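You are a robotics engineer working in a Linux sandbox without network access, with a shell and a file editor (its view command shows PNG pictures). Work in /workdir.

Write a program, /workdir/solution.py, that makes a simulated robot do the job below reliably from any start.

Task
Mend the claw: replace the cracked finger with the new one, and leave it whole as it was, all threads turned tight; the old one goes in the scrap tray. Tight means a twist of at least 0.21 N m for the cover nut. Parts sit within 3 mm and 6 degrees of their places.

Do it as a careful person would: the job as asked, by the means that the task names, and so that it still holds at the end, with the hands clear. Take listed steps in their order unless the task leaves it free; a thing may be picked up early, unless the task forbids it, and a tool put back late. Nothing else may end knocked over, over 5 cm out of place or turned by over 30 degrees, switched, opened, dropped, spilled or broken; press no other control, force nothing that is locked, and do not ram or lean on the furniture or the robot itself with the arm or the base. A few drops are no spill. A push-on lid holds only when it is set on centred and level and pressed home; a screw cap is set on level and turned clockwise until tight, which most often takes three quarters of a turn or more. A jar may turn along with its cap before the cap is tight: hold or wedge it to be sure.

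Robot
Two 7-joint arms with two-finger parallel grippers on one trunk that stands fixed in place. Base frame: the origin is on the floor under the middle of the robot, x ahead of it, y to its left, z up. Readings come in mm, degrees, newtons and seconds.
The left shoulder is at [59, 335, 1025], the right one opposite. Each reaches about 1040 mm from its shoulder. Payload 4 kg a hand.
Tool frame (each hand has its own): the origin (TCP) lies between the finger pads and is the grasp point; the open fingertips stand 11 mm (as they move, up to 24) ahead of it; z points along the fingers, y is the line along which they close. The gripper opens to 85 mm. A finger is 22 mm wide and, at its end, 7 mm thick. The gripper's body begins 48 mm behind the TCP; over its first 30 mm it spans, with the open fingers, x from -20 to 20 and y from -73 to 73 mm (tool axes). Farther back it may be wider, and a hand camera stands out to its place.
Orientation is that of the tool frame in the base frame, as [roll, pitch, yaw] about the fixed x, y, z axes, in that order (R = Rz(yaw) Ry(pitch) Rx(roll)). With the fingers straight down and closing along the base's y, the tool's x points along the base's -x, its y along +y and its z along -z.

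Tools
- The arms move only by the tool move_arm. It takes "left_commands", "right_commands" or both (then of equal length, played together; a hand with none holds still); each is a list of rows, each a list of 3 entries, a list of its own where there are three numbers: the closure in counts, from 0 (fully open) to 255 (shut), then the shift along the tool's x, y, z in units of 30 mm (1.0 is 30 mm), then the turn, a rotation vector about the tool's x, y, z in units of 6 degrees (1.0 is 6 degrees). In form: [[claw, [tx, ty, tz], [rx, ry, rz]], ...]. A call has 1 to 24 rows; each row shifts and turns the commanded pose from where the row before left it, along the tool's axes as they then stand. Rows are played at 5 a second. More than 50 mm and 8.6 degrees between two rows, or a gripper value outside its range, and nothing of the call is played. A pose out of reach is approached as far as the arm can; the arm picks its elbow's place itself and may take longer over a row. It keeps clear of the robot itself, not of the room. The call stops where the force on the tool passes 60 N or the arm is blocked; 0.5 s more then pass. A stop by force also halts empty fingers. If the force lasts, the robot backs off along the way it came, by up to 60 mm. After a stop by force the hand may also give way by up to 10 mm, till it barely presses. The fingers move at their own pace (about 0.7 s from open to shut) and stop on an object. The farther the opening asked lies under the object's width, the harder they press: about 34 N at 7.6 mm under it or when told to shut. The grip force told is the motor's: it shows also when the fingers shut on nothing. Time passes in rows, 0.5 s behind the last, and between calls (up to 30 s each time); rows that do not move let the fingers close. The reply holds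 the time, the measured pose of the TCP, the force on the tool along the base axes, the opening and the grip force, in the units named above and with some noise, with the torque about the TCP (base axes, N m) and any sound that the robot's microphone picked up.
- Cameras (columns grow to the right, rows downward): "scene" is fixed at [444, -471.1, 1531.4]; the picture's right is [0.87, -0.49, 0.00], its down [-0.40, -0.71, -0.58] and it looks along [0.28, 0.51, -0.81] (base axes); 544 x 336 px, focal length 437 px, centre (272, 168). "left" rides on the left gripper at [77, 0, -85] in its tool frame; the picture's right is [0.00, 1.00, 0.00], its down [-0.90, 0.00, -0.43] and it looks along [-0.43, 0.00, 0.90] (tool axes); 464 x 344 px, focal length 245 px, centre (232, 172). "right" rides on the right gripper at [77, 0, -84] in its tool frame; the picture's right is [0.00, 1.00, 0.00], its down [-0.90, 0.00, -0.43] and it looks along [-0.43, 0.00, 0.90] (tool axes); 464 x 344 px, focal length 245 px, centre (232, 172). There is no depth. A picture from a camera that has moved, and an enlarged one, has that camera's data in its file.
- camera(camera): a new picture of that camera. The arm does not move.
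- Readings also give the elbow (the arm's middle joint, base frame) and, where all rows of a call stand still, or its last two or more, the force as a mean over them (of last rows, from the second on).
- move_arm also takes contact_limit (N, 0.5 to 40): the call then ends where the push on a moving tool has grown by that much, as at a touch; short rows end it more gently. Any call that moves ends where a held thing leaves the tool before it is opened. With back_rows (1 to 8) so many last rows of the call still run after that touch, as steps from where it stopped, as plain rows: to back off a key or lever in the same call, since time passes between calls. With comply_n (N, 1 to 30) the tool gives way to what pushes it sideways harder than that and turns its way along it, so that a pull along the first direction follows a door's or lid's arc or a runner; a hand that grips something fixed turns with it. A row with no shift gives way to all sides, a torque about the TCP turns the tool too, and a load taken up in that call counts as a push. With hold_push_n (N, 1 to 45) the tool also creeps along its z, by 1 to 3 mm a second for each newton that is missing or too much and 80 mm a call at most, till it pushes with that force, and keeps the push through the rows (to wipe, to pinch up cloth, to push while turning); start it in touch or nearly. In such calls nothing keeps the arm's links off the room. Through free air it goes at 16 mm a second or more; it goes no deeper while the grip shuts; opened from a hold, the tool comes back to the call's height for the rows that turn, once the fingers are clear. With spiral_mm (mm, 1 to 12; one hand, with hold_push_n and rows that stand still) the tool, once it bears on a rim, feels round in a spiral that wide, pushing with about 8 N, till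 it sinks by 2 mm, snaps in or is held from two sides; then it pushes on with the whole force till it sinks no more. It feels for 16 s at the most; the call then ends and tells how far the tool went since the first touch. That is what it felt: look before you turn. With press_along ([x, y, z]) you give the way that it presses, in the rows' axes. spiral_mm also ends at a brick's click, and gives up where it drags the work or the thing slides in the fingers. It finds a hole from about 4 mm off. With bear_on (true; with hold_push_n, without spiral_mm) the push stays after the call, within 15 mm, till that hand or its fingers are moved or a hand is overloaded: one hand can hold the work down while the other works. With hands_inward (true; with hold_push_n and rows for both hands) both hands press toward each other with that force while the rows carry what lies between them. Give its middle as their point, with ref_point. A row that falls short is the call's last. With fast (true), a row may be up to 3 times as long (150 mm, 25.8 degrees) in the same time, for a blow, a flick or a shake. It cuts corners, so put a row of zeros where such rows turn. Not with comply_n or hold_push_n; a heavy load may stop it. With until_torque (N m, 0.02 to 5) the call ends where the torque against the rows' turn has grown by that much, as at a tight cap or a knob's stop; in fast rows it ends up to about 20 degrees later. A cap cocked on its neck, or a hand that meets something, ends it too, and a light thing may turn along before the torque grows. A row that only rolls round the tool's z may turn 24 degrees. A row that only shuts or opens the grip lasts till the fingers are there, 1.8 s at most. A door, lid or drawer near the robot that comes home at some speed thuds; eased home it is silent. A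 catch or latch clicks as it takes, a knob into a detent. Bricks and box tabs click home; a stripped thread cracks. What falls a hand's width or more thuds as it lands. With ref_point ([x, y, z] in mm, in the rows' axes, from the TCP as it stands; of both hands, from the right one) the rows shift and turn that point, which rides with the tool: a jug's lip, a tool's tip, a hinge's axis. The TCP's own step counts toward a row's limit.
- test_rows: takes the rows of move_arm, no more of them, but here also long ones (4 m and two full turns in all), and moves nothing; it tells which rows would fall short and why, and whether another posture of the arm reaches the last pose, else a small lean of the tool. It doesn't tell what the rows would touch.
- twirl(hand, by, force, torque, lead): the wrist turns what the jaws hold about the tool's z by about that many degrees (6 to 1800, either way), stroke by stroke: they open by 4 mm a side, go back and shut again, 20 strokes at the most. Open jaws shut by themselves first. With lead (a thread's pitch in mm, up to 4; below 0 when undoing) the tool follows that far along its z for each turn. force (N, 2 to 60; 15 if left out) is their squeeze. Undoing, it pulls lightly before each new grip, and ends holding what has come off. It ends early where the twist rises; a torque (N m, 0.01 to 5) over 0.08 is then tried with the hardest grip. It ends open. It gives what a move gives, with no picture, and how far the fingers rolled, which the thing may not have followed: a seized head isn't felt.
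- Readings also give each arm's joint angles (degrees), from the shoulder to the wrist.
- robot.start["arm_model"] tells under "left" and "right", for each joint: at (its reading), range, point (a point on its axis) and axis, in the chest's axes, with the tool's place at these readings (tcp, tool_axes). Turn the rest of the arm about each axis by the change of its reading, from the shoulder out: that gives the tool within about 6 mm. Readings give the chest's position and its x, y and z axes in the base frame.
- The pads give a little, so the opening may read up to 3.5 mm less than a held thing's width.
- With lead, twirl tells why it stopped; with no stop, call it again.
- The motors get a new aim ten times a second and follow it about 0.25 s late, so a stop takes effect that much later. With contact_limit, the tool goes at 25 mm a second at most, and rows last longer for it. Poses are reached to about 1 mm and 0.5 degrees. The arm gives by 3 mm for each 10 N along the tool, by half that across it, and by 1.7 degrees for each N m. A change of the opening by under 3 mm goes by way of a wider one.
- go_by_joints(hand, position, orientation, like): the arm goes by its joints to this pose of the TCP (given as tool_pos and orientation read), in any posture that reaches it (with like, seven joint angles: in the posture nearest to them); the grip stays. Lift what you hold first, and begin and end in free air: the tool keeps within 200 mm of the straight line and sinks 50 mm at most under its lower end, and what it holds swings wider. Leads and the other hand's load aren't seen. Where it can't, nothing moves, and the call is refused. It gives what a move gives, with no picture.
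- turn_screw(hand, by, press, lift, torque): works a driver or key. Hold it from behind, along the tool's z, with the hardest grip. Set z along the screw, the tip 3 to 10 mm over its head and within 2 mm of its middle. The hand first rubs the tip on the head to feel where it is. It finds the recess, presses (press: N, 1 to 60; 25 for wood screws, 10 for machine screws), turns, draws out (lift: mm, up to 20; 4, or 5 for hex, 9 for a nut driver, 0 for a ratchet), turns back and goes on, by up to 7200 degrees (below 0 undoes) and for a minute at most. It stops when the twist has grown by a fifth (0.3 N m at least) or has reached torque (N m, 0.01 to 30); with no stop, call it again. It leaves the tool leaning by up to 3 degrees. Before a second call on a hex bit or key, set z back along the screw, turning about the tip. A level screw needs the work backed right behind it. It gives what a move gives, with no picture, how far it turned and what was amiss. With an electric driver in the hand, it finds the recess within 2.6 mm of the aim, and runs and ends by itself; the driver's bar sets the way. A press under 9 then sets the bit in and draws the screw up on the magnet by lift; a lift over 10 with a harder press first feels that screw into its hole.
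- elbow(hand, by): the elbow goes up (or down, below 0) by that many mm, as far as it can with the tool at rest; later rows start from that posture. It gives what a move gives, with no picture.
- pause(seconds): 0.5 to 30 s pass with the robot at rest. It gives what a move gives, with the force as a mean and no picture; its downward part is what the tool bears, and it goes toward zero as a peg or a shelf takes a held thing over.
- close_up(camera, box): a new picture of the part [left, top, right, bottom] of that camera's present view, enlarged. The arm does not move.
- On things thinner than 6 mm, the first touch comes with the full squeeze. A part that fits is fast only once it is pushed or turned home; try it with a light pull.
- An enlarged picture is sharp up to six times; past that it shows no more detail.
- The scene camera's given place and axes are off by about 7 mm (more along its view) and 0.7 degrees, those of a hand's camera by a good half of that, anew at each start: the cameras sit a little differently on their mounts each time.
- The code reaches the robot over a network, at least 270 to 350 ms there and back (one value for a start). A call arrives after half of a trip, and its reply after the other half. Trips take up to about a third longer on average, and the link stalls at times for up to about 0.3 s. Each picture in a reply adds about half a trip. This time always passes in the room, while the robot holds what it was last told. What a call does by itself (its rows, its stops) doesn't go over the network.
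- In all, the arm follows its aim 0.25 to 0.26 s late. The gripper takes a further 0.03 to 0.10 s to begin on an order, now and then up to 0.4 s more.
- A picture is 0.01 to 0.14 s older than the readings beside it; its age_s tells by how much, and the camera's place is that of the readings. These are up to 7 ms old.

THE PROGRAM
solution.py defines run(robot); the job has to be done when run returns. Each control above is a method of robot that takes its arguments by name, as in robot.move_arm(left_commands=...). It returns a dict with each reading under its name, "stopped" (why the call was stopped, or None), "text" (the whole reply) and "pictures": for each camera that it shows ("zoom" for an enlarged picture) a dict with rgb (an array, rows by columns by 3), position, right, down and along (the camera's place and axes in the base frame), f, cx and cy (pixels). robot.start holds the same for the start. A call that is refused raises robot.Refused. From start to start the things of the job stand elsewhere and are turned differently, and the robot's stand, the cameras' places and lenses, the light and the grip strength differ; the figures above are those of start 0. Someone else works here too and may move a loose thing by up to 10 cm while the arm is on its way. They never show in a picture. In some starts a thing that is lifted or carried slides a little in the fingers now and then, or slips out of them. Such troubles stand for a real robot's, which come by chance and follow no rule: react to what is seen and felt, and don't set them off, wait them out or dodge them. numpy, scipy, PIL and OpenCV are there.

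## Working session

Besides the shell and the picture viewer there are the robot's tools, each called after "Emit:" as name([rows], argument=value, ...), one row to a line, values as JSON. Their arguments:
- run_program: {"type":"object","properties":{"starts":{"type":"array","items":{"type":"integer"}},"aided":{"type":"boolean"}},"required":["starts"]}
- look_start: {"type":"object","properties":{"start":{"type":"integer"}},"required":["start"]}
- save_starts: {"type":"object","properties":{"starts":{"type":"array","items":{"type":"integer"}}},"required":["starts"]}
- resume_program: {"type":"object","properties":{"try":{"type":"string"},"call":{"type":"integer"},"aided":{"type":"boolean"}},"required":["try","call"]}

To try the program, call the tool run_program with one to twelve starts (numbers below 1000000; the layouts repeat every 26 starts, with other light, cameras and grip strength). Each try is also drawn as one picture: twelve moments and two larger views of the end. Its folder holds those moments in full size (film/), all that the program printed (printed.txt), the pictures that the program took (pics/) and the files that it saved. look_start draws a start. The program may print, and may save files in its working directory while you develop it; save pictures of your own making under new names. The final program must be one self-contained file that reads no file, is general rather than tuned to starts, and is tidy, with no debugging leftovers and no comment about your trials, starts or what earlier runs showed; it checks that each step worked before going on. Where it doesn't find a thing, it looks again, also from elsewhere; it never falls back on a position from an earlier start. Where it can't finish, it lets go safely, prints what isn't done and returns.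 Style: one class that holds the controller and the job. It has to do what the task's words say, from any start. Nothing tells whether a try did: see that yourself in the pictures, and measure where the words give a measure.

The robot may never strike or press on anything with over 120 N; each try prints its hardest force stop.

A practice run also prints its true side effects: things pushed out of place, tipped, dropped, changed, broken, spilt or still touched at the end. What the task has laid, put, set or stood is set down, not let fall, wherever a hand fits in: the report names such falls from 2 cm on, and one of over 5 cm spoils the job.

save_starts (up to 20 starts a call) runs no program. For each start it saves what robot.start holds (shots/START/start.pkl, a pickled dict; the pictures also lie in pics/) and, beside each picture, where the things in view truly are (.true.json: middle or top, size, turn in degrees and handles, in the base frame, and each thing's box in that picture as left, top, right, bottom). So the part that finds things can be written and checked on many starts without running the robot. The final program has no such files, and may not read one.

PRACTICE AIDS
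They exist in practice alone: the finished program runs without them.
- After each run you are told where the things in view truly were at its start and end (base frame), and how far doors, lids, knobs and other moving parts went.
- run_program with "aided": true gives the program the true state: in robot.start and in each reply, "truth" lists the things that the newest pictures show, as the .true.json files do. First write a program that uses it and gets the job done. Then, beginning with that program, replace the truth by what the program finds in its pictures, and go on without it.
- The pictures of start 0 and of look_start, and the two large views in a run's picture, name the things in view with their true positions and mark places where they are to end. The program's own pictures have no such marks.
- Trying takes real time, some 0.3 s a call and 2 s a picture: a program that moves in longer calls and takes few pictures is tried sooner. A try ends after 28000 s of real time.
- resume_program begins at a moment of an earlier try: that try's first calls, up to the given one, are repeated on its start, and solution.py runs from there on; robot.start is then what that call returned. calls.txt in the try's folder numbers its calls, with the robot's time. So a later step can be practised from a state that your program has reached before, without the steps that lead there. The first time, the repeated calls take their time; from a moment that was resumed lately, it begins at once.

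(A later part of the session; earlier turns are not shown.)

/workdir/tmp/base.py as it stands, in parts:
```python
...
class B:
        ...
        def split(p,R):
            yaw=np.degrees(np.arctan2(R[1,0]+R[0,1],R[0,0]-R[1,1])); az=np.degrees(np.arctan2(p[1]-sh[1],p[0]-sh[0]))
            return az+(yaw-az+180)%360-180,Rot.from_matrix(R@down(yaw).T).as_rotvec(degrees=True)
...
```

View /workdir/tmp/m.png

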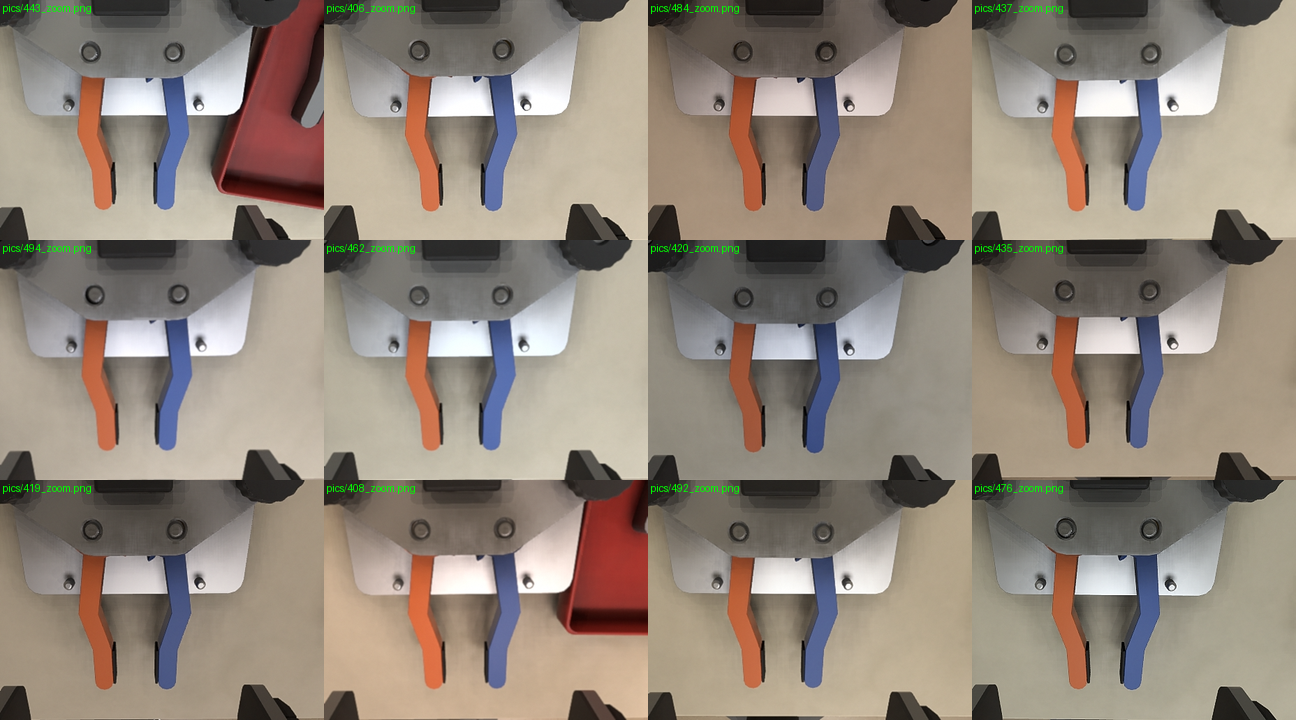

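View /workdir/tmp/m1.png

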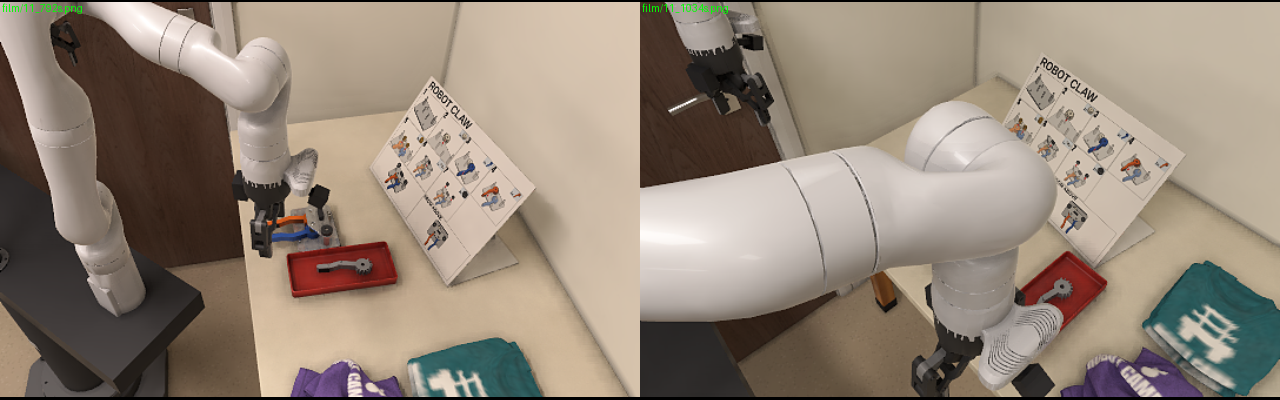

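Emit:
run_program(starts=[130,131,133,134,135,137,140,143,144,145,149,150], aided=false)

```text
start 130: the program ran to its end; ended at 928 s after 402 calls; force stops 0; side effects: none; picture: runs/048_start130/film.png
truly, at the start (base frame, mm): blue finger middle [622.0, -58.0, 772.0], turned -90.0 degrees; new finger middle [727.0, 102.0, 748.0], turned 123.0 degrees; brass collar middle [666.0, -20.0, 788.0], turned -90.0 degrees; brass collar middle [666.0, -60.0, 788.0], turned -90.0 degrees; claw cover middle [679.0, -40.0, 807.0], turned -90.0 degrees; cover nut middle [692.0, 16.0, 809.0], turned -90.0 degrees; cover nut middle [692.0, -96.0, 809.0], turned -90.0 degrees; cracked finger middle [624.0, -23.0, 772.0], turned -90.0 degrees; scrap top [679.0, -181.0, 744.0], turned -93.0 degrees; scrap tray middle [679.0, -181.0, 752.0], turned -93.0 degrees; purple t-shirt middle [662.0, -504.0, 764.0], its own corners (two of the hem, then the upper outer ends) [[594.0, -515.0, 741.0], [619.0, -512.0, 742.0], [695.0, -549.0, 741.0], [587.0, -395.0, 741.0]], the middle of its top edge [708.0, -454.0, 742.0], 20% lying open
truly, at the end (base frame, mm): pinion middle [701.0, -20.0, 772.0], turned -75.0 degrees; blue finger middle [622.0, -58.0, 772.0], turned -90.0 degrees; new finger middle [624.0, -23.0, 772.0], turned -90.0 degrees; claw cover middle [679.0, -40.0, 807.0], turned -90.0 degrees; cover nut middle [692.0, 16.0, 809.0], turned -66.0 degrees; cover nut middle [692.0, -96.0, 809.0], turned -171.0 degrees; cracked finger middle [678.0, -180.0, 752.0], turned -98.0 degrees; scrap top [679.0, -181.0, 744.0], turned -93.0 degrees; door middle [100.0, 522.0, 999.0], turned to 0.0 degrees (shut 0.0, open 100.0); purple t-shirt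 middle [662.0, -504.0, 764.0], its own corners (two of the hem, then the upper outer ends) [[594.0, -515.0, 741.0], [619.0, -512.0, 742.0], [695.0, -549.0, 741.0], [587.0, -395.0, 741.0]], the middle of its top edge [708.0, -454.0, 742.0], 20% lying open; scrap tray middle [679.0, -181.0, 752.0], turned -93.0 degrees
truly, parts that move: door turns from 0 (shut) to 100 (open) degrees: 0 at the start, 0 to 0 on the way, 0 at the end
The claw is mended.

start 131: the program ran to its end; ended at 818 s after 368 calls; force stops 0; side effects: none; picture: runs/048_start131/film.png
truly, at the start (base frame, mm): blue finger middle [587.0, 364.0, 772.0], turned -45.0 degrees; new finger middle [465.0, 427.0, 748.0], turned -53.0 degrees; claw cover middle [614.0, 416.0, 807.0], turned -45.0 degrees; cover nut middle [584.0, 465.0, 809.0], turned -45.0 degrees; cover nut middle [663.0, 386.0, 809.0], turned -45.0 degrees; cracked finger middle [563.0, 390.0, 772.0], turned -45.0 degrees; scrap top [783.0, 274.0, 744.0], turned -45.0 degrees; door lever middle [12.0, 609.0, 1021.0], turned to -0.0 degrees (shut 0.0, open 40.0); leaflet middle [674.0, 608.0, 873.0], turned -42.0 degrees
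truly, at the end (base frame, mm): pinion middle [616.0, 446.0, 772.0], turned -31.0 degrees; blue finger middle [587.0, 364.0, 772.0], turned -45.0 degrees; new finger middle [563.0, 390.0, 772.0], turned -45.0 degrees; claw cover middle [615.0, 417.0, 807.0], turned -45.0 degrees; cover nut middle [584.0, 465.0, 809.0], turned -23.0 degrees; cover nut middle [663.0, 386.0, 809.0], turned -34.0 degrees; cracked finger middle [772.0, 285.0, 752.0], turned -47.0 degrees; scrap top [783.0, 275.0, 744.0], turned -45.0 degrees; door lever middle [12.0, 609.0, 1021.0], turned to -0.0 degrees (shut 0.0, open 40.0); leaflet middle [674.0, 608.0, 873.0], turned -42.0 degrees
truly, parts that move: door lever turns from 0 (shut) to 40 (open) degrees: -0 at the start, -0 to -0 on the way, -0 at the end
The claw is mended.

start 133: the program ran to its end; ended at 926 s after 401 calls; force stops 0; side effects: none; picture: runs/048_start133/film.png
truly, at the start (base frame, mm): pinion middle [701.0, -20.0, 772.0], turned -75.0 degrees; blue finger middle [622.0, -58.0, 772.0], turned -90.0 degrees; new finger middle [646.0, 91.0, 748.0], turned -47.0 degrees; brass collar middle [666.0, -20.0, 788.0], turned -90.0 degrees; brass collar middle [666.0, -60.0, 788.0], turned -90.0 degrees; claw cover middle [679.0, -40.0, 807.0], turned -90.0 degrees; cover nut middle [692.0, 16.0, 809.0], turned -90.0 degrees; cover nut middle [692.0, -96.0, 809.0], turned -90.0 degrees; cracked finger middle [624.0, -23.0, 772.0], turned -90.0 degrees; scrap top [698.0, -260.0, 744.0], turned -90.0 degrees; scrap tray middle [698.0, -260.0, 752.0], turned -90.0 degrees; purple t-shirt middle [662.0, -504.0, 764.0], its own corners (two of the hem, then the upper outer ends)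 [[594.0, -515.0, 741.0], [619.0, -512.0, 742.0], [695.0, -549.0, 741.0], [587.0, -395.0, 741.0]], the middle of its top edge [708.0, -454.0, 742.0], 20% lying open
truly, at the end (base frame, mm): pinion middle [701.0, -20.0, 772.0], turned -75.0 degrees; blue finger middle [622.0, -58.0, 772.0], turned -90.0 degrees; new finger middle [624.0, -23.0, 772.0], turned -90.0 degrees; claw cover middle [679.0, -40.0, 807.0], turned -90.0 degrees; cover nut middle [692.0, 16.0, 809.0], turned -74.0 degrees; cover nut middle [692.0, -96.0, 809.0], turned 122.0 degrees; cracked finger middle [700.0, -260.0, 752.0], turned -93.0 degrees; scrap top [698.0, -260.0, 744.0], turned -90.0 degrees; door middle [100.0, 522.0, 999.0], turned to 0.0 degrees (shut 0.0, open 100.0); purple t-shirt middle [662.0, -504.0, 764.0], its own corners (two of the hem, then the upper outer ends) [[594.0, -515.0, 741.0], [619.0, -512.0, 742.0], [695.0, -549.0, 741.0], [587.0, -395.0, 741.0]], the middle of its top edge [708.0, -454.0, 742.0], 20% lying open; scrap tray middle [698.0, -260.0, 752.0], turned -90.0 degrees
truly, parts that move: door turns from 0 (shut) to 100 (open) degrees: 0 at the start, 0 to 0 on the way, 0 at the end
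The claw is mended.

start 134: the program ran to its end; ended at 846 s after 376 calls; force stops 0; side effects: none; picture: runs/048_start134/film.png
truly, at the start (base frame, mm): blue finger middle [551.0, 400.0, 772.0], turned -45.0 degrees; new finger middle [495.0, 669.0, 748.0], turned 154.0 degrees; brass collar middle [584.0, 429.0, 788.0], turned -45.0 degrees; claw cover middle [579.0, 452.0, 807.0], turned -45.0 degrees; cover nut middle [549.0, 501.0, 809.0], turned -45.0 degrees; cover nut middle [628.0, 422.0, 809.0], turned -45.0 degrees; cracked finger middle [528.0, 425.0, 772.0], turned -45.0 degrees; scrap top [697.0, 378.0, 744.0], turned 136.0 degrees; leaflet middle [786.0, 651.0, 873.0], turned -45.0 degrees
truly, at the end (base frame, mm): pinion middle [580.0, 482.0, 772.0], turned -30.0 degrees; blue finger middle [551.0, 400.0, 772.0], turned -45.0 degrees; new finger middle [528.0, 426.0, 772.0], turned -45.0 degrees; brass collar middle [584.0, 429.0, 788.0], turned -45.0 degrees; claw cover middle [579.0, 452.0, 807.0], turned -45.0 degrees; cover nut middle [549.0, 501.0, 809.0], turned -31.0 degrees; cover nut middle [628.0, 422.0, 809.0], turned -32.0 degrees; cracked finger middle [698.0, 378.0, 752.0], turned -47.0 degrees; scrap top [697.0, 378.0, 744.0], turned 136.0 degrees; door lever middle [-24.0, 644.0, 1021.0], turned to -0.0 degrees (shut 0.0, open 40.0)
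truly, parts that move: door lever turns from 0 (shut) to 40 (open) degrees: -0 at the start, -0 to -0 on the way, -0 at the end
The claw is mended.

start 135: the program ran to its end; ended at 891 s after 387 calls; force stops 0; side effects: none; picture: runs/048_start135/film.png
truly, at the start (base frame, mm): blue finger middle [551.0, 329.0, 772.0], turned -45.0 degrees; new finger middle [351.0, 629.0, 748.0], turned 28.0 degrees; brass collar middle [556.0, 386.0, 788.0], turned -45.0 degrees; claw cover middle [579.0, 381.0, 807.0], turned -45.0 degrees; cover nut middle [549.0, 430.0, 809.0], turned -45.0 degrees; cover nut middle [628.0, 351.0, 809.0], turned -45.0 degrees; cracked finger middle [528.0, 355.0, 772.0], turned -45.0 degrees; scrap top [748.0, 239.0, 744.0], turned -45.0 degrees; leaflet middle [689.0, 625.0, 873.0], turned -44.0 degrees; door lever middle [-24.0, 573.0, 1021.0], turned to -0.0 degrees (shut 0.0, open 40.0)
truly, at the end (base frame, mm): pinion middle [581.0, 411.0, 772.0], turned -30.0 degrees; blue finger middle [551.0, 329.0, 772.0], turned -45.0 degrees; new finger middle [528.0, 354.0, 772.0], turned -45.0 degrees; brass collar middle [556.0, 386.0, 788.0], turned -177.0 degrees; claw cover middle [579.0, 381.0, 807.0], turned -45.0 degrees; cover nut middle [549.0, 430.0, 809.0], turned -21.0 degrees; cover nut middle [628.0, 351.0, 809.0], turned -46.0 degrees; cracked finger middle [749.0, 240.0, 752.0], turned -49.0 degrees; scrap top [748.0, 239.0, 744.0], turned -45.0 degrees; door lever middle [-24.0, 573.0, 1021.0], turned to -0.0 degrees (shut 0.0, open 40.0); leaflet middle [689.0, 625.0, 873.0], turned -44.0 degrees
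truly, parts that move: door lever turns from 0 (shut) to 40 (open) degrees: -0 at the start, -0 to -0 on the way, -0 at the end
The claw is mended.

start 137: the program ran to its end; ended at 950 s after 412 calls; force stops 0; side effects: none; picture: runs/048_start137/film.png
truly, at the start (base frame, mm): pinion middle [701.0, -20.0, 772.0], turned -75.0 degrees; blue finger middle [622.0, -58.0, 772.0], turned -90.0 degrees; new finger middle [677.0, 114.0, 748.0], turned 26.0 degrees; brass collar middle [666.0, -20.0, 788.0], turned -90.0 degrees; claw cover middle [679.0, -40.0, 807.0], turned -90.0 degrees; cover nut middle [692.0, 16.0, 809.0], turned -90.0 degrees; cover nut middle [692.0, -96.0, 809.0], turned -90.0 degrees; cracked finger middle [624.0, -23.0, 772.0], turned -90.0 degrees; scrap top [698.0, -260.0, 744.0], turned -90.0 degrees; door lever middle [389.0, 522.0, 1021.0], turned to -0.0 degrees (shut 0.0, open 40.0)
truly, at the end (base frame, mm): pinion middle [701.0, -20.0, 772.0], turned -75.0 degrees; blue finger middle [622.0, -57.0, 772.0], turned -90.0 degrees; new finger middle [624.0, -24.0, 772.0], turned -88.0 degrees; claw cover middle [679.0, -40.0, 807.0], turned -90.0 degrees; cover nut middle [692.0, 16.0, 809.0], turned -81.0 degrees; cover nut middle [692.0, -96.0, 809.0], turned 144.0 degrees; cracked finger middle [698.0, -259.0, 752.0], turned -94.0 degrees; scrap top [698.0, -260.0, 744.0], turned -90.0 degrees; door lever middle [389.0, 522.0, 1021.0], turned to -0.0 degrees (shut 0.0, open 40.0); door middle [100.0, 522.0, 999.0], turned to 0.0 degrees (shut 0.0, open 100.0); purple t-shirt middle [662.0, -503.0, 764.0], its own corners (two of the hem, then the upper outer ends) [[594.0, -514.0, 741.0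], [619.0, -512.0, 742.0], [695.0, -549.0, 741.0], [587.0, -394.0, 741.0]], the middle of its top edge [708.0, -454.0, 742.0], 20% lying open; scrap tray middle [698.0, -260.0, 752.0], turned -90.0 degrees
truly, parts that move: door lever turns from 0 (shut) to 40 (open) degrees: -0 at the start, -0 to -0 on the way, -0 at the end; door turns from 0 (shut) to 100 (open) degrees: 0 at the start, 0 to 0 on the way, 0 at the end
The claw is mended.

start 140: the program ran to its end; ended at 832 s after 361 calls; force stops 0; side effects: none; picture: runs/048_start140/film.png
truly, at the start (base frame, mm): pinion middle [616.0, 517.0, 772.0], turned -30.0 degrees; blue finger middle [587.0, 435.0, 772.0], turned -45.0 degrees; new finger middle [435.0, 620.0, 748.0], turned 91.0 degrees; brass collar middle [619.0, 464.0, 788.0], turned -45.0 degrees; claw cover middle [614.0, 487.0, 807.0], turned -45.0 degrees; cover nut middle [584.0, 536.0, 809.0], turned -45.0 degrees; cover nut middle [663.0, 457.0, 809.0], turned -45.0 degrees; cracked finger middle [563.0, 461.0, 772.0], turned -45.0 degrees; scrap top [783.0, 345.0, 744.0], turned -45.0 degrees
truly, at the end (base frame, mm): pinion middle [616.0, 517.0, 772.0], turned -30.0 degrees; blue finger middle [587.0, 435.0, 772.0], turned -45.0 degrees; new finger middle [564.0, 460.0, 772.0], turned -44.0 degrees; claw cover middle [614.0, 488.0, 807.0], turned -45.0 degrees; cover nut middle [584.0, 536.0, 809.0], turned -31.0 degrees; cover nut middle [663.0, 457.0, 809.0], turned -53.0 degrees; cracked finger middle [773.0, 356.0, 752.0], turned -48.0 degrees; scrap top [783.0, 345.0, 744.0], turned -45.0 degrees
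The claw is mended.

start 143: the program ran to its end; ended at 979 s after 420 calls; force stops 0; side effects: none; picture: runs/048_start143/film.png
truly, at the start (base frame, mm): blue finger middle [622.0, -58.0, 772.0], turned -90.0 degrees; new finger middle [676.0, 172.0, 748.0], turned 51.0 degrees; brass collar middle [666.0, -20.0, 788.0], turned -90.0 degrees; brass collar middle [666.0, -60.0, 788.0], turned -90.0 degrees; claw cover middle [679.0, -40.0, 807.0], turned -90.0 degrees; cover nut middle [692.0, 16.0, 809.0], turned -90.0 degrees; cover nut middle [692.0, -96.0, 809.0], turned -90.0 degrees; cracked finger middle [624.0, -23.0, 772.0], turned -90.0 degrees; scrap top [698.0, -260.0, 744.0], turned -90.0 degrees; scrap tray middle [698.0, -260.0, 752.0], turned -90.0 degrees; door lever middle [389.0, 522.0, 1021.0], turned to -0.0 degrees (shut 0.0, open 40.0); purple t-shirt middle [662.0, -504.0, 764.0], its own corners (two of the hem, then the upper outer ends) [[594.0, -515.0, 741.0], [619.0, -512.0, 742.0], [695.0, -549.0, 741.0], [587.0, -395.0, 741.0]], the middle of its top edge [708.0, -454.0, 742.0], 20% lying open
truly, at the end (base frame, mm): pinion middle [701.0, -20.0, 772.0], turned -74.0 degrees; blue finger middle [622.0, -59.0, 772.0], turned -89.0 degrees; new finger middle [624.0, -22.0, 772.0], turned -90.0 degrees; claw cover middle [679.0, -40.0, 807.0], turned -90.0 degrees; cover nut middle [692.0, 16.0, 809.0], turned -78.0 degrees; cover nut middle [692.0, -96.0, 809.0], turned 147.0 degrees; cracked finger middle [696.0, -261.0, 752.0], turned -96.0 degrees; scrap top [698.0, -260.0, 744.0], turned -90.0 degrees; door lever middle [389.0, 522.0, 1021.0], turned to -0.0 degrees (shut 0.0, open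 40.0); door middle [100.0, 522.0, 999.0], turned to 0.0 degrees (shut 0.0, open 100.0); purple t-shirt middle [662.0, -504.0, 764.0], its own corners (two of the hem, then the upper outer ends) [[594.0, -515.0, 741.0], [619.0, -512.0, 742.0], [695.0, -549.0, 741.0], [587.0, -395.0, 741.0]], the middle of its top edge [708.0, -454.0, 742.0], 20% lying open; scrap tray middle [698.0, -260.0, 752.0], turned -90.0 degrees
truly, parts that move: door lever turns from 0 (shut) to 40 (open) degrees: -0 at the start, -0 to -0 on the way, -0 at the end; door turns from 0 (shut) to 100 (open) degrees: 0 at the start, 0 to 0 on the way, 0 at the end
The claw is mended.

start 144: the program ran to its end; ended at 848 s after 374 calls; force stops 0; side effects: none; picture: runs/048_start144/film.png
truly, at the start (base frame, mm): pinion middle [616.0, 517.0, 772.0], turned -30.0 degrees; blue finger middle [587.0, 435.0, 772.0], turned -45.0 degrees; new finger middle [543.0, 655.0, 748.0], turned -110.0 degrees; claw cover middle [614.0, 487.0, 807.0], turned -45.0 degrees; cover nut middle [584.0, 536.0, 809.0], turned -45.0 degrees; cover nut middle [663.0, 457.0, 809.0], turned -45.0 degrees; cracked finger middle [563.0, 461.0, 772.0], turned -45.0 degrees; scrap top [734.0, 399.0, 744.0], turned -27.0 degrees; scrap tray middle [734.0, 399.0, 752.0], turned -27.0 degrees; leaflet middle [832.0, 737.0, 873.0], turned -62.0 degrees
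truly, at the end (base frame, mm): pinion middle [616.0, 517.0, 772.0], turned -30.0 degrees; blue finger middle [587.0, 435.0, 772.0], turned -45.0 degrees; new finger middle [564.0, 461.0, 772.0], turned -45.0 degrees; brass collar middle [619.0, 464.0, 788.0], turned -45.0 degrees; claw cover middle [614.0, 488.0, 807.0], turned -45.0 degrees; cover nut middle [584.0, 536.0, 809.0], turned -35.0 degrees; cover nut middle [663.0, 457.0, 809.0], turned -34.0 degrees; cracked finger middle [734.0, 400.0, 752.0], turned -30.0 degrees; scrap top [734.0, 399.0, 744.0], turned -27.0 degrees
The claw is mended.

start 145: the program ran to its end; ended at 993 s after 427 calls; force stops 0; side effects: none; picture: runs/048_start145/film.png
truly, at the start (base frame, mm): blue finger middle [622.0, -58.0, 772.0], turned -90.0 degrees; new finger middle [669.0, 278.0, 748.0], turned 99.0 degrees; brass collar middle [666.0, -20.0, 788.0], turned -90.0 degrees; brass collar middle [666.0, -60.0, 788.0], turned -90.0 degrees; claw cover middle [679.0, -40.0, 807.0], turned -90.0 degrees; cover nut middle [692.0, 16.0, 809.0], turned -90.0 degrees; cover nut middle [692.0, -96.0, 809.0], turned -90.0 degrees; cracked finger middle [624.0, -23.0, 772.0], turned -90.0 degrees; scrap top [698.0, -260.0, 744.0], turned -90.0 degrees; scrap tray middle [698.0, -260.0, 752.0], turned -90.0 degrees; door lever middle [389.0, 522.0, 1021.0], turned to -0.0 degrees (shut 0.0, open 40.0); purple t-shirt middle [662.0, -504.0, 764.0], its own corners (two of the hem, then the upper outer ends) [[594.0, -515.0, 741.0], [619.0, -512.0, 742.0], [695.0, -549.0, 741.0], [587.0, -395.0, 741.0]], the middle of its top edge [708.0, -454.0, 742.0], 20% lying open
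truly, at the end (base frame, mm): pinion middle [701.0, -20.0, 772.0], turned -75.0 degrees; blue finger middle [622.0, -58.0, 772.0], turned -91.0 degrees; new finger middle [624.0, -23.0, 772.0], turned -90.0 degrees; brass collar middle [666.0, -61.0, 788.0], turned -91.0 degrees; claw cover middle [679.0, -40.0, 807.0], turned -90.0 degrees; cover nut middle [692.0, 16.0, 809.0], turned -74.0 degrees; cover nut middle [692.0, -96.0, 809.0], turned 141.0 degrees; cracked finger middle [697.0, -260.0, 752.0], turned -92.0 degrees; scrap top [698.0, -260.0, 744.0], turned -90.0 degrees; door lever middle [389.0, 522.0, 1021.0], turned to -0.0 degrees (shut 0.0, open 40.0); door middle [100.0, 522.0, 999.0], turned to 0.0 degrees (shut 0.0, open 100.0); purple t-shirt middle [662.0, -504.0, 764.0], its own corners (two of the hem, then the upper outer ends) [[594.0, -515.0, 741.0], [619.0, -512.0, 742.0], [695.0, -549.0, 741.0], [587.0, -395.0, 741.0]], the middle of its top edge [708.0, -454.0, 742.0], 20% lying open; scrap tray middle [698.0, -260.0, 752.0], turned -90.0 degrees
truly, parts that move: door lever turns from 0 (shut) to 40 (open) degrees: -0 at the start, -0 to -0 on the way, -0 at the end; door turns from 0 (shut) to 100 (open) degrees: 0 at the start, 0 to 0 on the way, 0 at the end
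The claw is mended.

start 149: the program ran to its end; ended at 865 s after 381 calls; force stops 0; side effects: none; picture: runs/048_start149/film.png
truly, at the start (base frame, mm): pinion middle [581.0, 411.0, 772.0], turned -30.0 degrees; blue finger middle [551.0, 329.0, 772.0], turned -45.0 degrees; new finger middle [485.0, 505.0, 748.0], turned 175.0 degrees; claw cover middle [579.0, 381.0, 807.0], turned -45.0 degrees; cover nut middle [549.0, 430.0, 809.0], turned -45.0 degrees; cover nut middle [628.0, 351.0, 809.0], turned -45.0 degrees; cracked finger middle [528.0, 355.0, 772.0], turned -45.0 degrees; scrap top [634.0, 259.0, 744.0], turned 126.0 degrees; leaflet middle [789.0, 642.0, 873.0], turned -53.0 degrees
truly, at the end (base frame, mm): pinion middle [581.0, 411.0, 772.0], turned -30.0 degrees; blue finger middle [551.0, 329.0, 772.0], turned -45.0 degrees; new finger middle [528.0, 355.0, 772.0], turned -45.0 degrees; brass collar middle [556.0, 387.0, 788.0], turned -131.0 degrees; claw cover middle [579.0, 381.0, 807.0], turned -45.0 degrees; cover nut middle [549.0, 430.0, 809.0], turned -24.0 degrees; cover nut middle [628.0, 351.0, 809.0], turned -108.0 degrees; cracked finger middle [631.0, 259.0, 752.0], turned -58.0 degrees; scrap top [634.0, 259.0, 744.0], turned 126.0 degrees; door lever middle [-24.0, 573.0, 1021.0], turned to -0.0 degrees (shut 0.0, open 40.0)
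truly, parts that move: door lever turns from 0 (shut) to 40 (open) degrees: -0 at the start, -0 to -0 on the way, -0 at the end
Setback: the fingers missed the nut.
The claw is mended.

start 150: the program ran to its end; ended at 912 s after 398 calls; force stops 0; side effects: none; picture: runs/048_start150/film.png
truly, at the start (base frame, mm): blue finger middle [622.0, -58.0, 772.0], turned -90.0 degrees; new finger middle [650.0, 134.0, 748.0], turned -174.0 degrees; brass collar middle [666.0, -20.0, 788.0], turned -90.0 degrees; brass collar middle [666.0, -60.0, 788.0], turned -90.0 degrees; claw cover middle [679.0, -40.0, 807.0], turned -90.0 degrees; cover nut middle [692.0, 16.0, 809.0], turned -90.0 degrees; cover nut middle [692.0, -96.0, 809.0], turned -90.0 degrees; cracked finger middle [624.0, -23.0, 772.0], turned -90.0 degrees; scrap top [698.0, -260.0, 744.0], turned -90.0 degrees; door lever middle [389.0, 522.0, 1021.0], turned to -0.0 degrees (shut 0.0, open 40.0)
truly, at the end (base frame, mm): pinion middle [701.0, -20.0, 772.0], turned -75.0 degrees; blue finger middle [622.0, -58.0, 772.0], turned -90.0 degrees; new finger middle [624.0, -23.0, 772.0], turned -90.0 degrees; brass collar middle [666.0, -60.0, 788.0], turned -90.0 degrees; claw cover middle [679.0, -40.0, 807.0], turned -90.0 degrees; cover nut middle [692.0, 16.0, 809.0], turned -148.0 degrees; cover nut middle [692.0, -96.0, 809.0], turned 118.0 degrees; cracked finger middle [699.0, -260.0, 752.0], turned -94.0 degrees; scrap top [698.0, -260.0, 744.0], turned -90.0 degrees; door lever middle [389.0, 522.0, 1021.0], turned to -0.0 degrees (shut 0.0, open 40.0); door middle [100.0, 522.0, 999.0], turned to 0.0 degrees (shut 0.0, open 100.0); purple t-shirt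 middle [662.0, -504.0, 764.0], its own corners (two of the hem, then the upper outer ends) [[594.0, -515.0, 741.0], [619.0, -512.0, 742.0], [695.0, -549.0, 741.0], [587.0, -395.0, 741.0]], the middle of its top edge [708.0, -454.0, 742.0], 20% lying open; scrap tray middle [698.0, -260.0, 752.0], turned -90.0 degrees
truly, parts that move: door lever turns from 0 (shut) to 40 (open) degrees: -0 at the start, -0 to -0 on the way, -0 at the end; door turns from 0 (shut) to 100 (open) degrees: 0 at the start, 0 to 0 on the way, 0 at the end
The claw is mended.
```

```bash
cd /workdir && cmp solution.py tmp/final_v9.py && echo same && python3 -m py_compile solution.py && echo compiles && wc -l solution.py && grep -n "^class \|^def \|open(\|truth\|np.load\|pickle" solution.py; ls runs/048 | head -30
```

```text
same
compiles
1696 solution.py
24:def pose_of(x=0.0, y=0.0, z=0.0, rx=0.0, ry=0.0, rz=0.0):
29:def poses_of(steps):
36:def step_of(pose):
40:def steps_along(poses):
44:def moved(pose, points):
48:def raised(pose, by):
52:def at_height(pose, z):
56:def turned(pose, rx=0.0, ry=0.0, rz=0.0, about=None):
62:def downward(x, y, z, yaw=0.0):
67:def wrap(angle, period=360.0):
71:def bearing(vector):
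75:def heading(angle):
79:def yaw_of(tool):
83:def tilt_of(pose):
88:def upright(pose):
92:def unit(vectors):
96:def lattice(ranges, pitch):
107:def disc(radius, x=0.0, y=0.0, corners=32):
112:def hull(*outlines):
116:def box(x0, x1, y0, y1, radius=0.0):
121:def teeth(root, tip, angles):
127:def layer(low, high, outlines, holes=(), colour=""):
139:def inside(slab, points):
145:def bulk_of(slab):
150:def loop_edges(slab, loop, is_hole, spacing):
171:def solid(*layers, spacing=2.0):
198:def lowest(body, pose):
202:def hidden(body, points, eye):
225:def finger_body(colour, tooth_angles, arm):
230:def nut_layers(x, y, z):
235:def cover_layers(z):
265:def tip_depth(width):
271:def counts(width):
275:def jaw_boxes(width):
286:def pad_cloud(width):
292:def gripper_cloud(width):
301:def ramp(values, start, end):
305:def colour_map(view, colour):
324:def colour_gradient(rgb):
332:def sample(image, pixels):
338:def eye_of(view):
342:def pixels_of(view, points):
347:def project(view, points):
351:def on_plane(view, pixels, z):
358:def make_view(picture, mount, tool=None, width=0.0):
379:def response_map(view, colour, blur):
398:def edges_in_view(view, body, poses, chosen):
411:def uncovered(view, body, pose, others=()):
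421:def scale_at(view, point):
426:def rate(views, body, poses, blur, others=None):
460:def edge_targets(view, body, pose, slack, others):
487:def refine(views, body, pose, freedom, others=(), slacks=(1.5, 1.0, 0.7, 0.5, 0.4), mount=None):
514:def colour_share(views, body, poses):
527:def search(views, body, seeds, freedom, spread, others=(), breadth=40, by_colour=False):
551:def patches_of(view, colour, least=6):
559:def without(view, things, colours):
574:def look_alikes(body):
581:def seeds_in(view, body, colour, attitude, table, sway, count=60000):
610:def map_round(point, radius):
614:def cells_of(points):
619:def widened(grid, margin):
624:def relief(things):
633:def bare_table(views, claw):
679:def make_part(name, body, seat, post, pinches, tilts, mounted=True):
689:class ClawMender:
1695:def run(robot):ls: cannot access 'runs/048': No such file or directory
```

```bash
cd /workdir && ls; ls runs | tail -30; sed -n 1,23p solution.py; sed -n 1640,1696p solution.py
```

```text
__pycache__
pics
runs
shots
solution.py
src
start0
tmp
042_start128
042_start138
043_start116
044_start116
045_start116
046_start112
047_start125
047_start127
047_start129
047_start132
047_start136
047_start139
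047_start141
047_start142
047_start146
047_start152
047_start154
047_start164
048_start130
048_start131
048_start133
048_start134
048_start135
048_start137
048_start140
048_start143
048_start144
048_start145
048_start149
048_start150
"""Mends the robot claw: swaps its cracked finger for the new one.

Lengths are in mm, angles in degrees, poses are 4 x 4 matrices. The claw's frame has its origin
on the table under the middle of the two finger axles; x points away from the fingertips and
the cracked finger is on the +y side. A part's own frame has its origin at its underside.
"""
from collections import namedtuple
from contextlib import contextmanager
from itertools import product
from types import SimpleNamespace

import cv2
import numpy as np
from numpy.linalg import inv, norm
from scipy import ndimage
from scipy.spatial import cKDTree
from scipy.spatial.transform import Rotation

RANDOM = np.random.default_rng(0)


# ---------------------------------------------------------------- poses

        self.check_height(nut)

    def make_safe(self):
        """Stands a held part on the table, or else opens the jaws a little, and lifts the hand."""
        if self.held and (self.held is self.blue or self.on_post(self.held) and not self.comes_off()):
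            self.let_go()
        if self.held:
            self.rise()
            self.park()
        elif self.hand.closure == counts(0):
            self.let_go()
        if self.hand.claw is not None:
            self.rise()

    def withdraw(self):
        """Clears the hands. A part that is still held is first lowered onto what is under it."""
        if self.held and self.touch_down():
            self.let_go()
        self.go_home()

    def attempt(self, step, *arguments, tries=8):
        """Does a step, and after a setback makes things safe and does it again."""
        for number in range(tries):
            try:
                if number:
                    self.make_safe()
                step(*arguments)
                return True
            except (RuntimeError, ValueError, self.robot.Refused) as setback:
                print(f"Setback: {setback}.")
        return False

    def mend(self):
        first, second = self.nuts
        steps = [("find the claw, the tray and the new finger", self.survey),
                 ("take the first nut off", self.take_off, first),
                 ("take the second nut off", self.take_off, second),
                 ("take the cover off", self.take_off, self.cover),
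                 ("take the collar off", self.take_off, self.collar),
                 ("put the cracked finger in the tray", self.scrap, self.old),
                 ("fit the new finger", self.fit_finger),
                 ("put the collar back", self.fit_collar),
                 ("put the cover back", self.fit_cover),
                 ("tighten the second nut", self.fit_nut, second),
                 ("tighten the first nut", self.fit_nut, first),
                 ("check the new finger", self.straighten, self.new),
                 ("check the blue finger", self.straighten, self.blue),
                 ("check the tray", self.check_tray)]
        while steps and self.attempt(*steps[0][1:]):
            del steps[0]
        self.attempt(self.make_safe, tries=3)
        self.attempt(self.withdraw, tries=2)
        print("Not done: " + "; ".join(step[0] for step in steps) + "." if steps else "The claw is mended.")


def run(robot):
    ClawMender(robot).mend()
```

```bash
cd /workdir && ls runs/048_start130 runs/048_start130/film; ls runs/048_start130/pics | tail -12; for d in runs/047_* runs/048_*; do echo "== $d"; cat $d/printed.txt | cut -c1-200; done
```

```text
runs/048_start130:
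calls.txt
film
film.png
pics
printed.txt
solution.py

runs/048_start130/film:
00_0s.png
01_32s.png
02_59s.png
03_102s.png
04_159s.png
05_234s.png
06_294s.png
07_410s.png
08_569s.png
09_747s.png
10_833s.png
11_928s.png
299_zoom.json
299_zoom.png
380_zoom.json
380_zoom.png
384_zoom.json
384_zoom.png
445_zoom.json
445_zoom.png
447_zoom.json
447_zoom.png
452_zoom.json
452_zoom.png
== runs/047_start125
The claw is mended.
== runs/047_start127
The claw is mended.
== runs/047_start129
Setback: the new finger slipped out of the fingers.
The claw is mended.
== runs/047_start132
The claw is mended.
== runs/047_start136
Setback: the fingers missed the new finger.
The claw is mended.
== runs/047_start139
The claw is mended.
== runs/047_start141
The claw is mended.
== runs/047_start142
The claw is mended.
== runs/047_start146
The claw is mended.
== runs/047_start152
The claw is mended.
== runs/047_start154
Setback: the nut slipped out of the fingers.
The claw is mended.
== runs/047_start164
The claw is mended.
== runs/048_start130
The claw is mended.
== runs/048_start131
The claw is mended.
== runs/048_start133
The claw is mended.
== runs/048_start134
The claw is mended.
== runs/048_start135
The claw is mended.
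== runs/048_start137
The claw is mended.
== runs/048_start140
The claw is mended.
== runs/048_start143
The claw is mended.
== runs/048_start144
The claw is mended.
== runs/048_start145
The claw is mended.
== runs/048_start149
Setback: the fingers missed the nut.
The claw is mended.
== runs/048_start150
The claw is mended.
```

```bash
cd /workdir && for d in runs/047_* runs/048_*; do cmp -s $d/solution.py solution.py || echo "differs $d"; done; python3 - <<'E'
import glob
from PIL import Image, ImageDraw
ds=sorted(glob.glob('runs/048_*'))
W,H=480,360
sheet=Image.new('RGB',(W*4,H*3))
for i,d in enumerate(ds):
    ps=sorted(glob.glob(d+'/pics/*_zoom.png'),key=lambda p:int(p.split('/')[-1].split('_')[0]))
    im=Image.open(ps[-2]).convert('RGB'); im.thumbnail((W,H))
    ImageDraw.Draw(im).text((4,4),d.split('_')[-1],fill=(255,0,0))
    sheet.paste(im,((i%4)*W,(i//4)*H))
sheet.save('tmp/ends_048_claw.png')
sheet=Image.new('RGB',(W*4,H*3))
for i,d in enumerate(ds):
    ps=sorted(glob.glob(d+'/pics/*_zoom.png'),key=lambda p:int(p.split('/')[-1].split('_')[0]))
    im=Image.open(ps[-1]).convert('RGB'); im.thumbnail((W,H))
    ImageDraw.Draw(im).text((4,4),d.split('_')[-1],fill=(255,0,0))
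    sheet.paste(im,((i%4)*W,(i//4)*H))
sheet.save('tmp/ends_048_tray.png')
E
```

```text
(no output)
```

View /workdir/tmp/ends_048_claw.png

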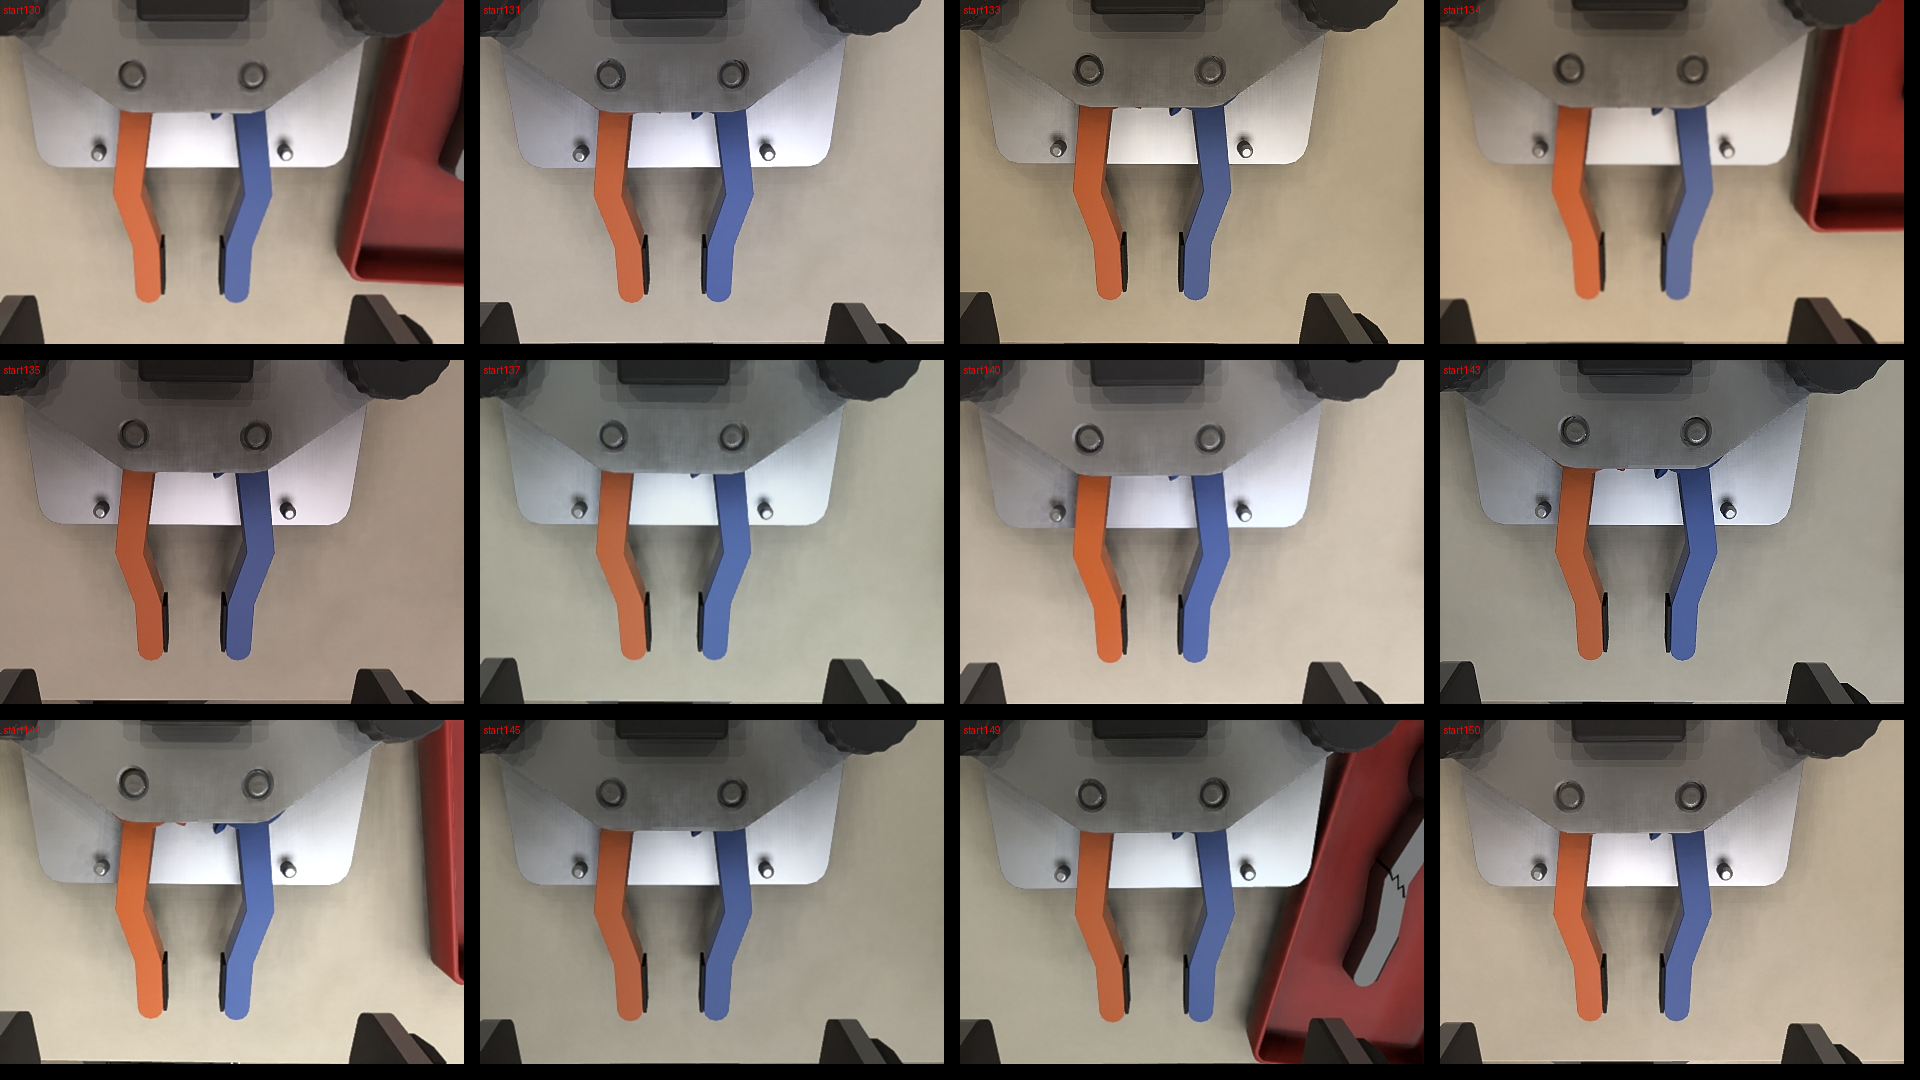

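View /workdir/tmp/ends_048_tray.png

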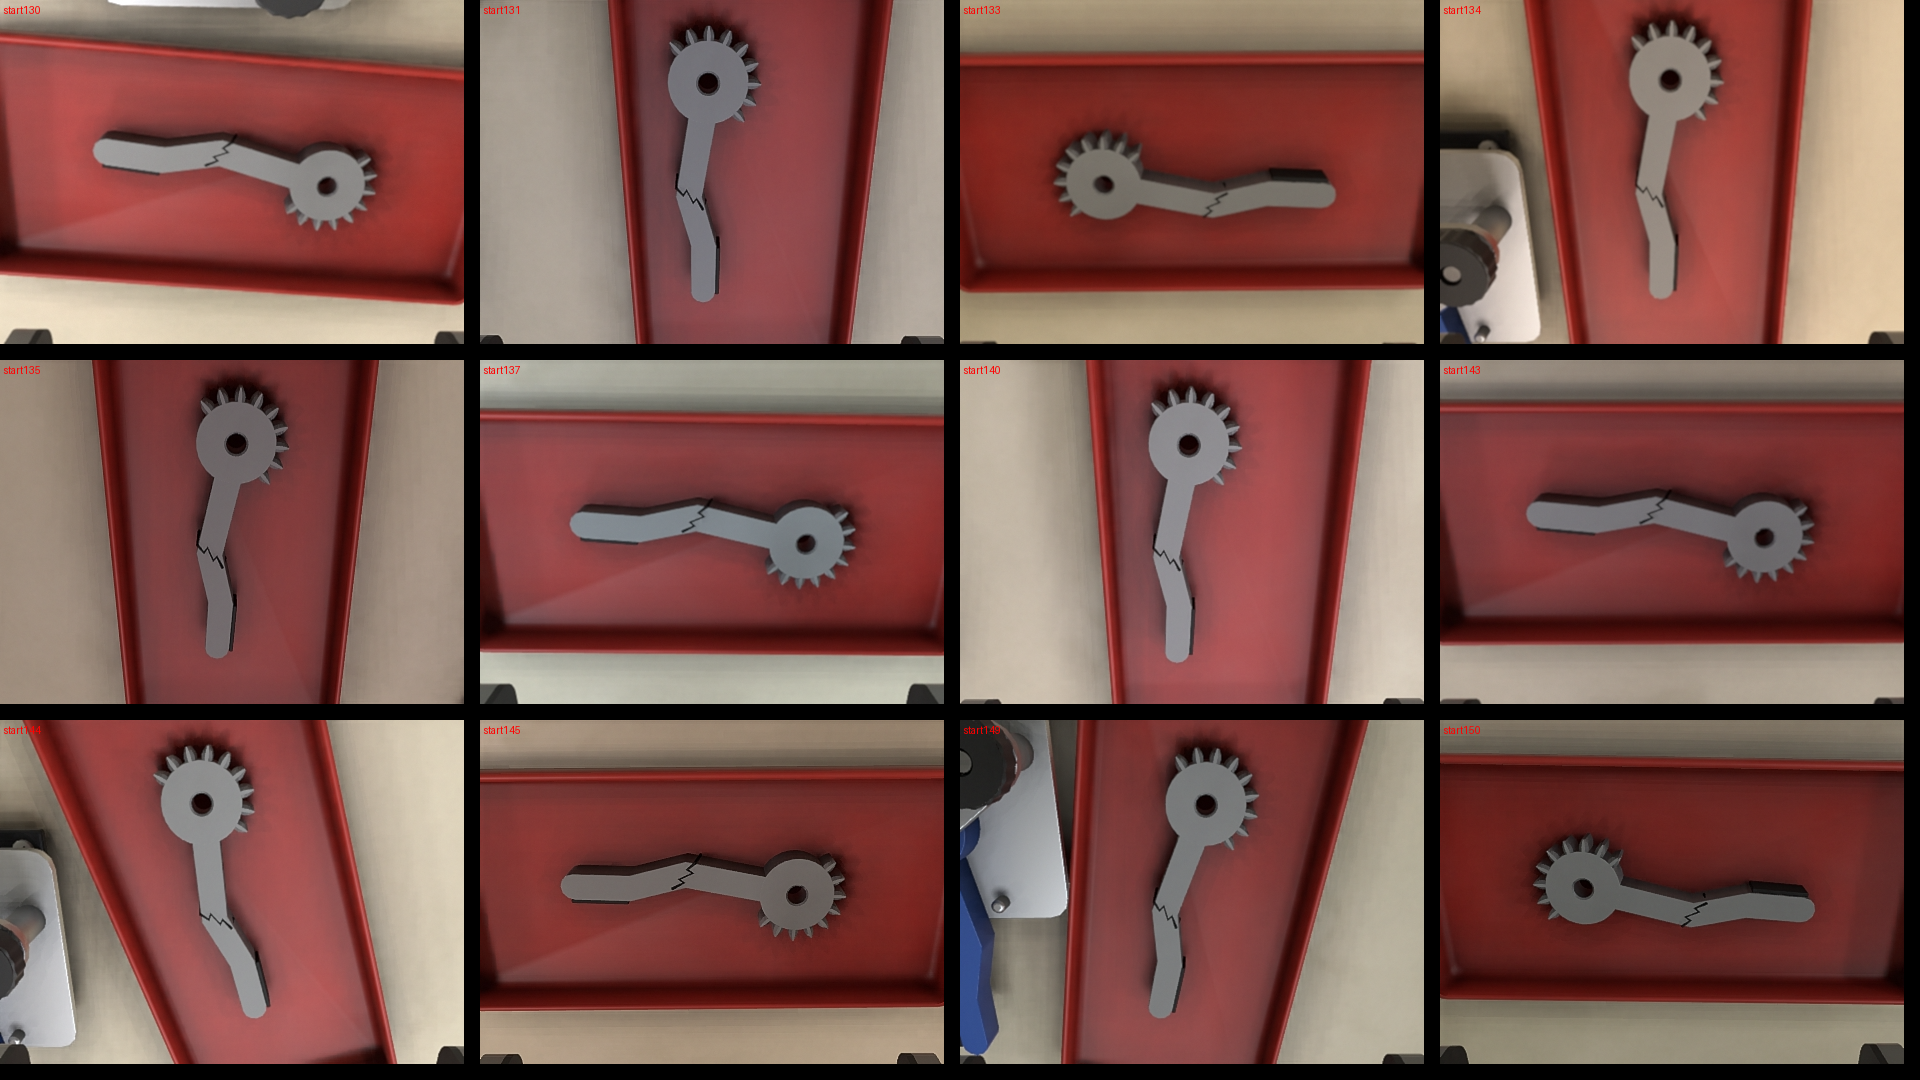

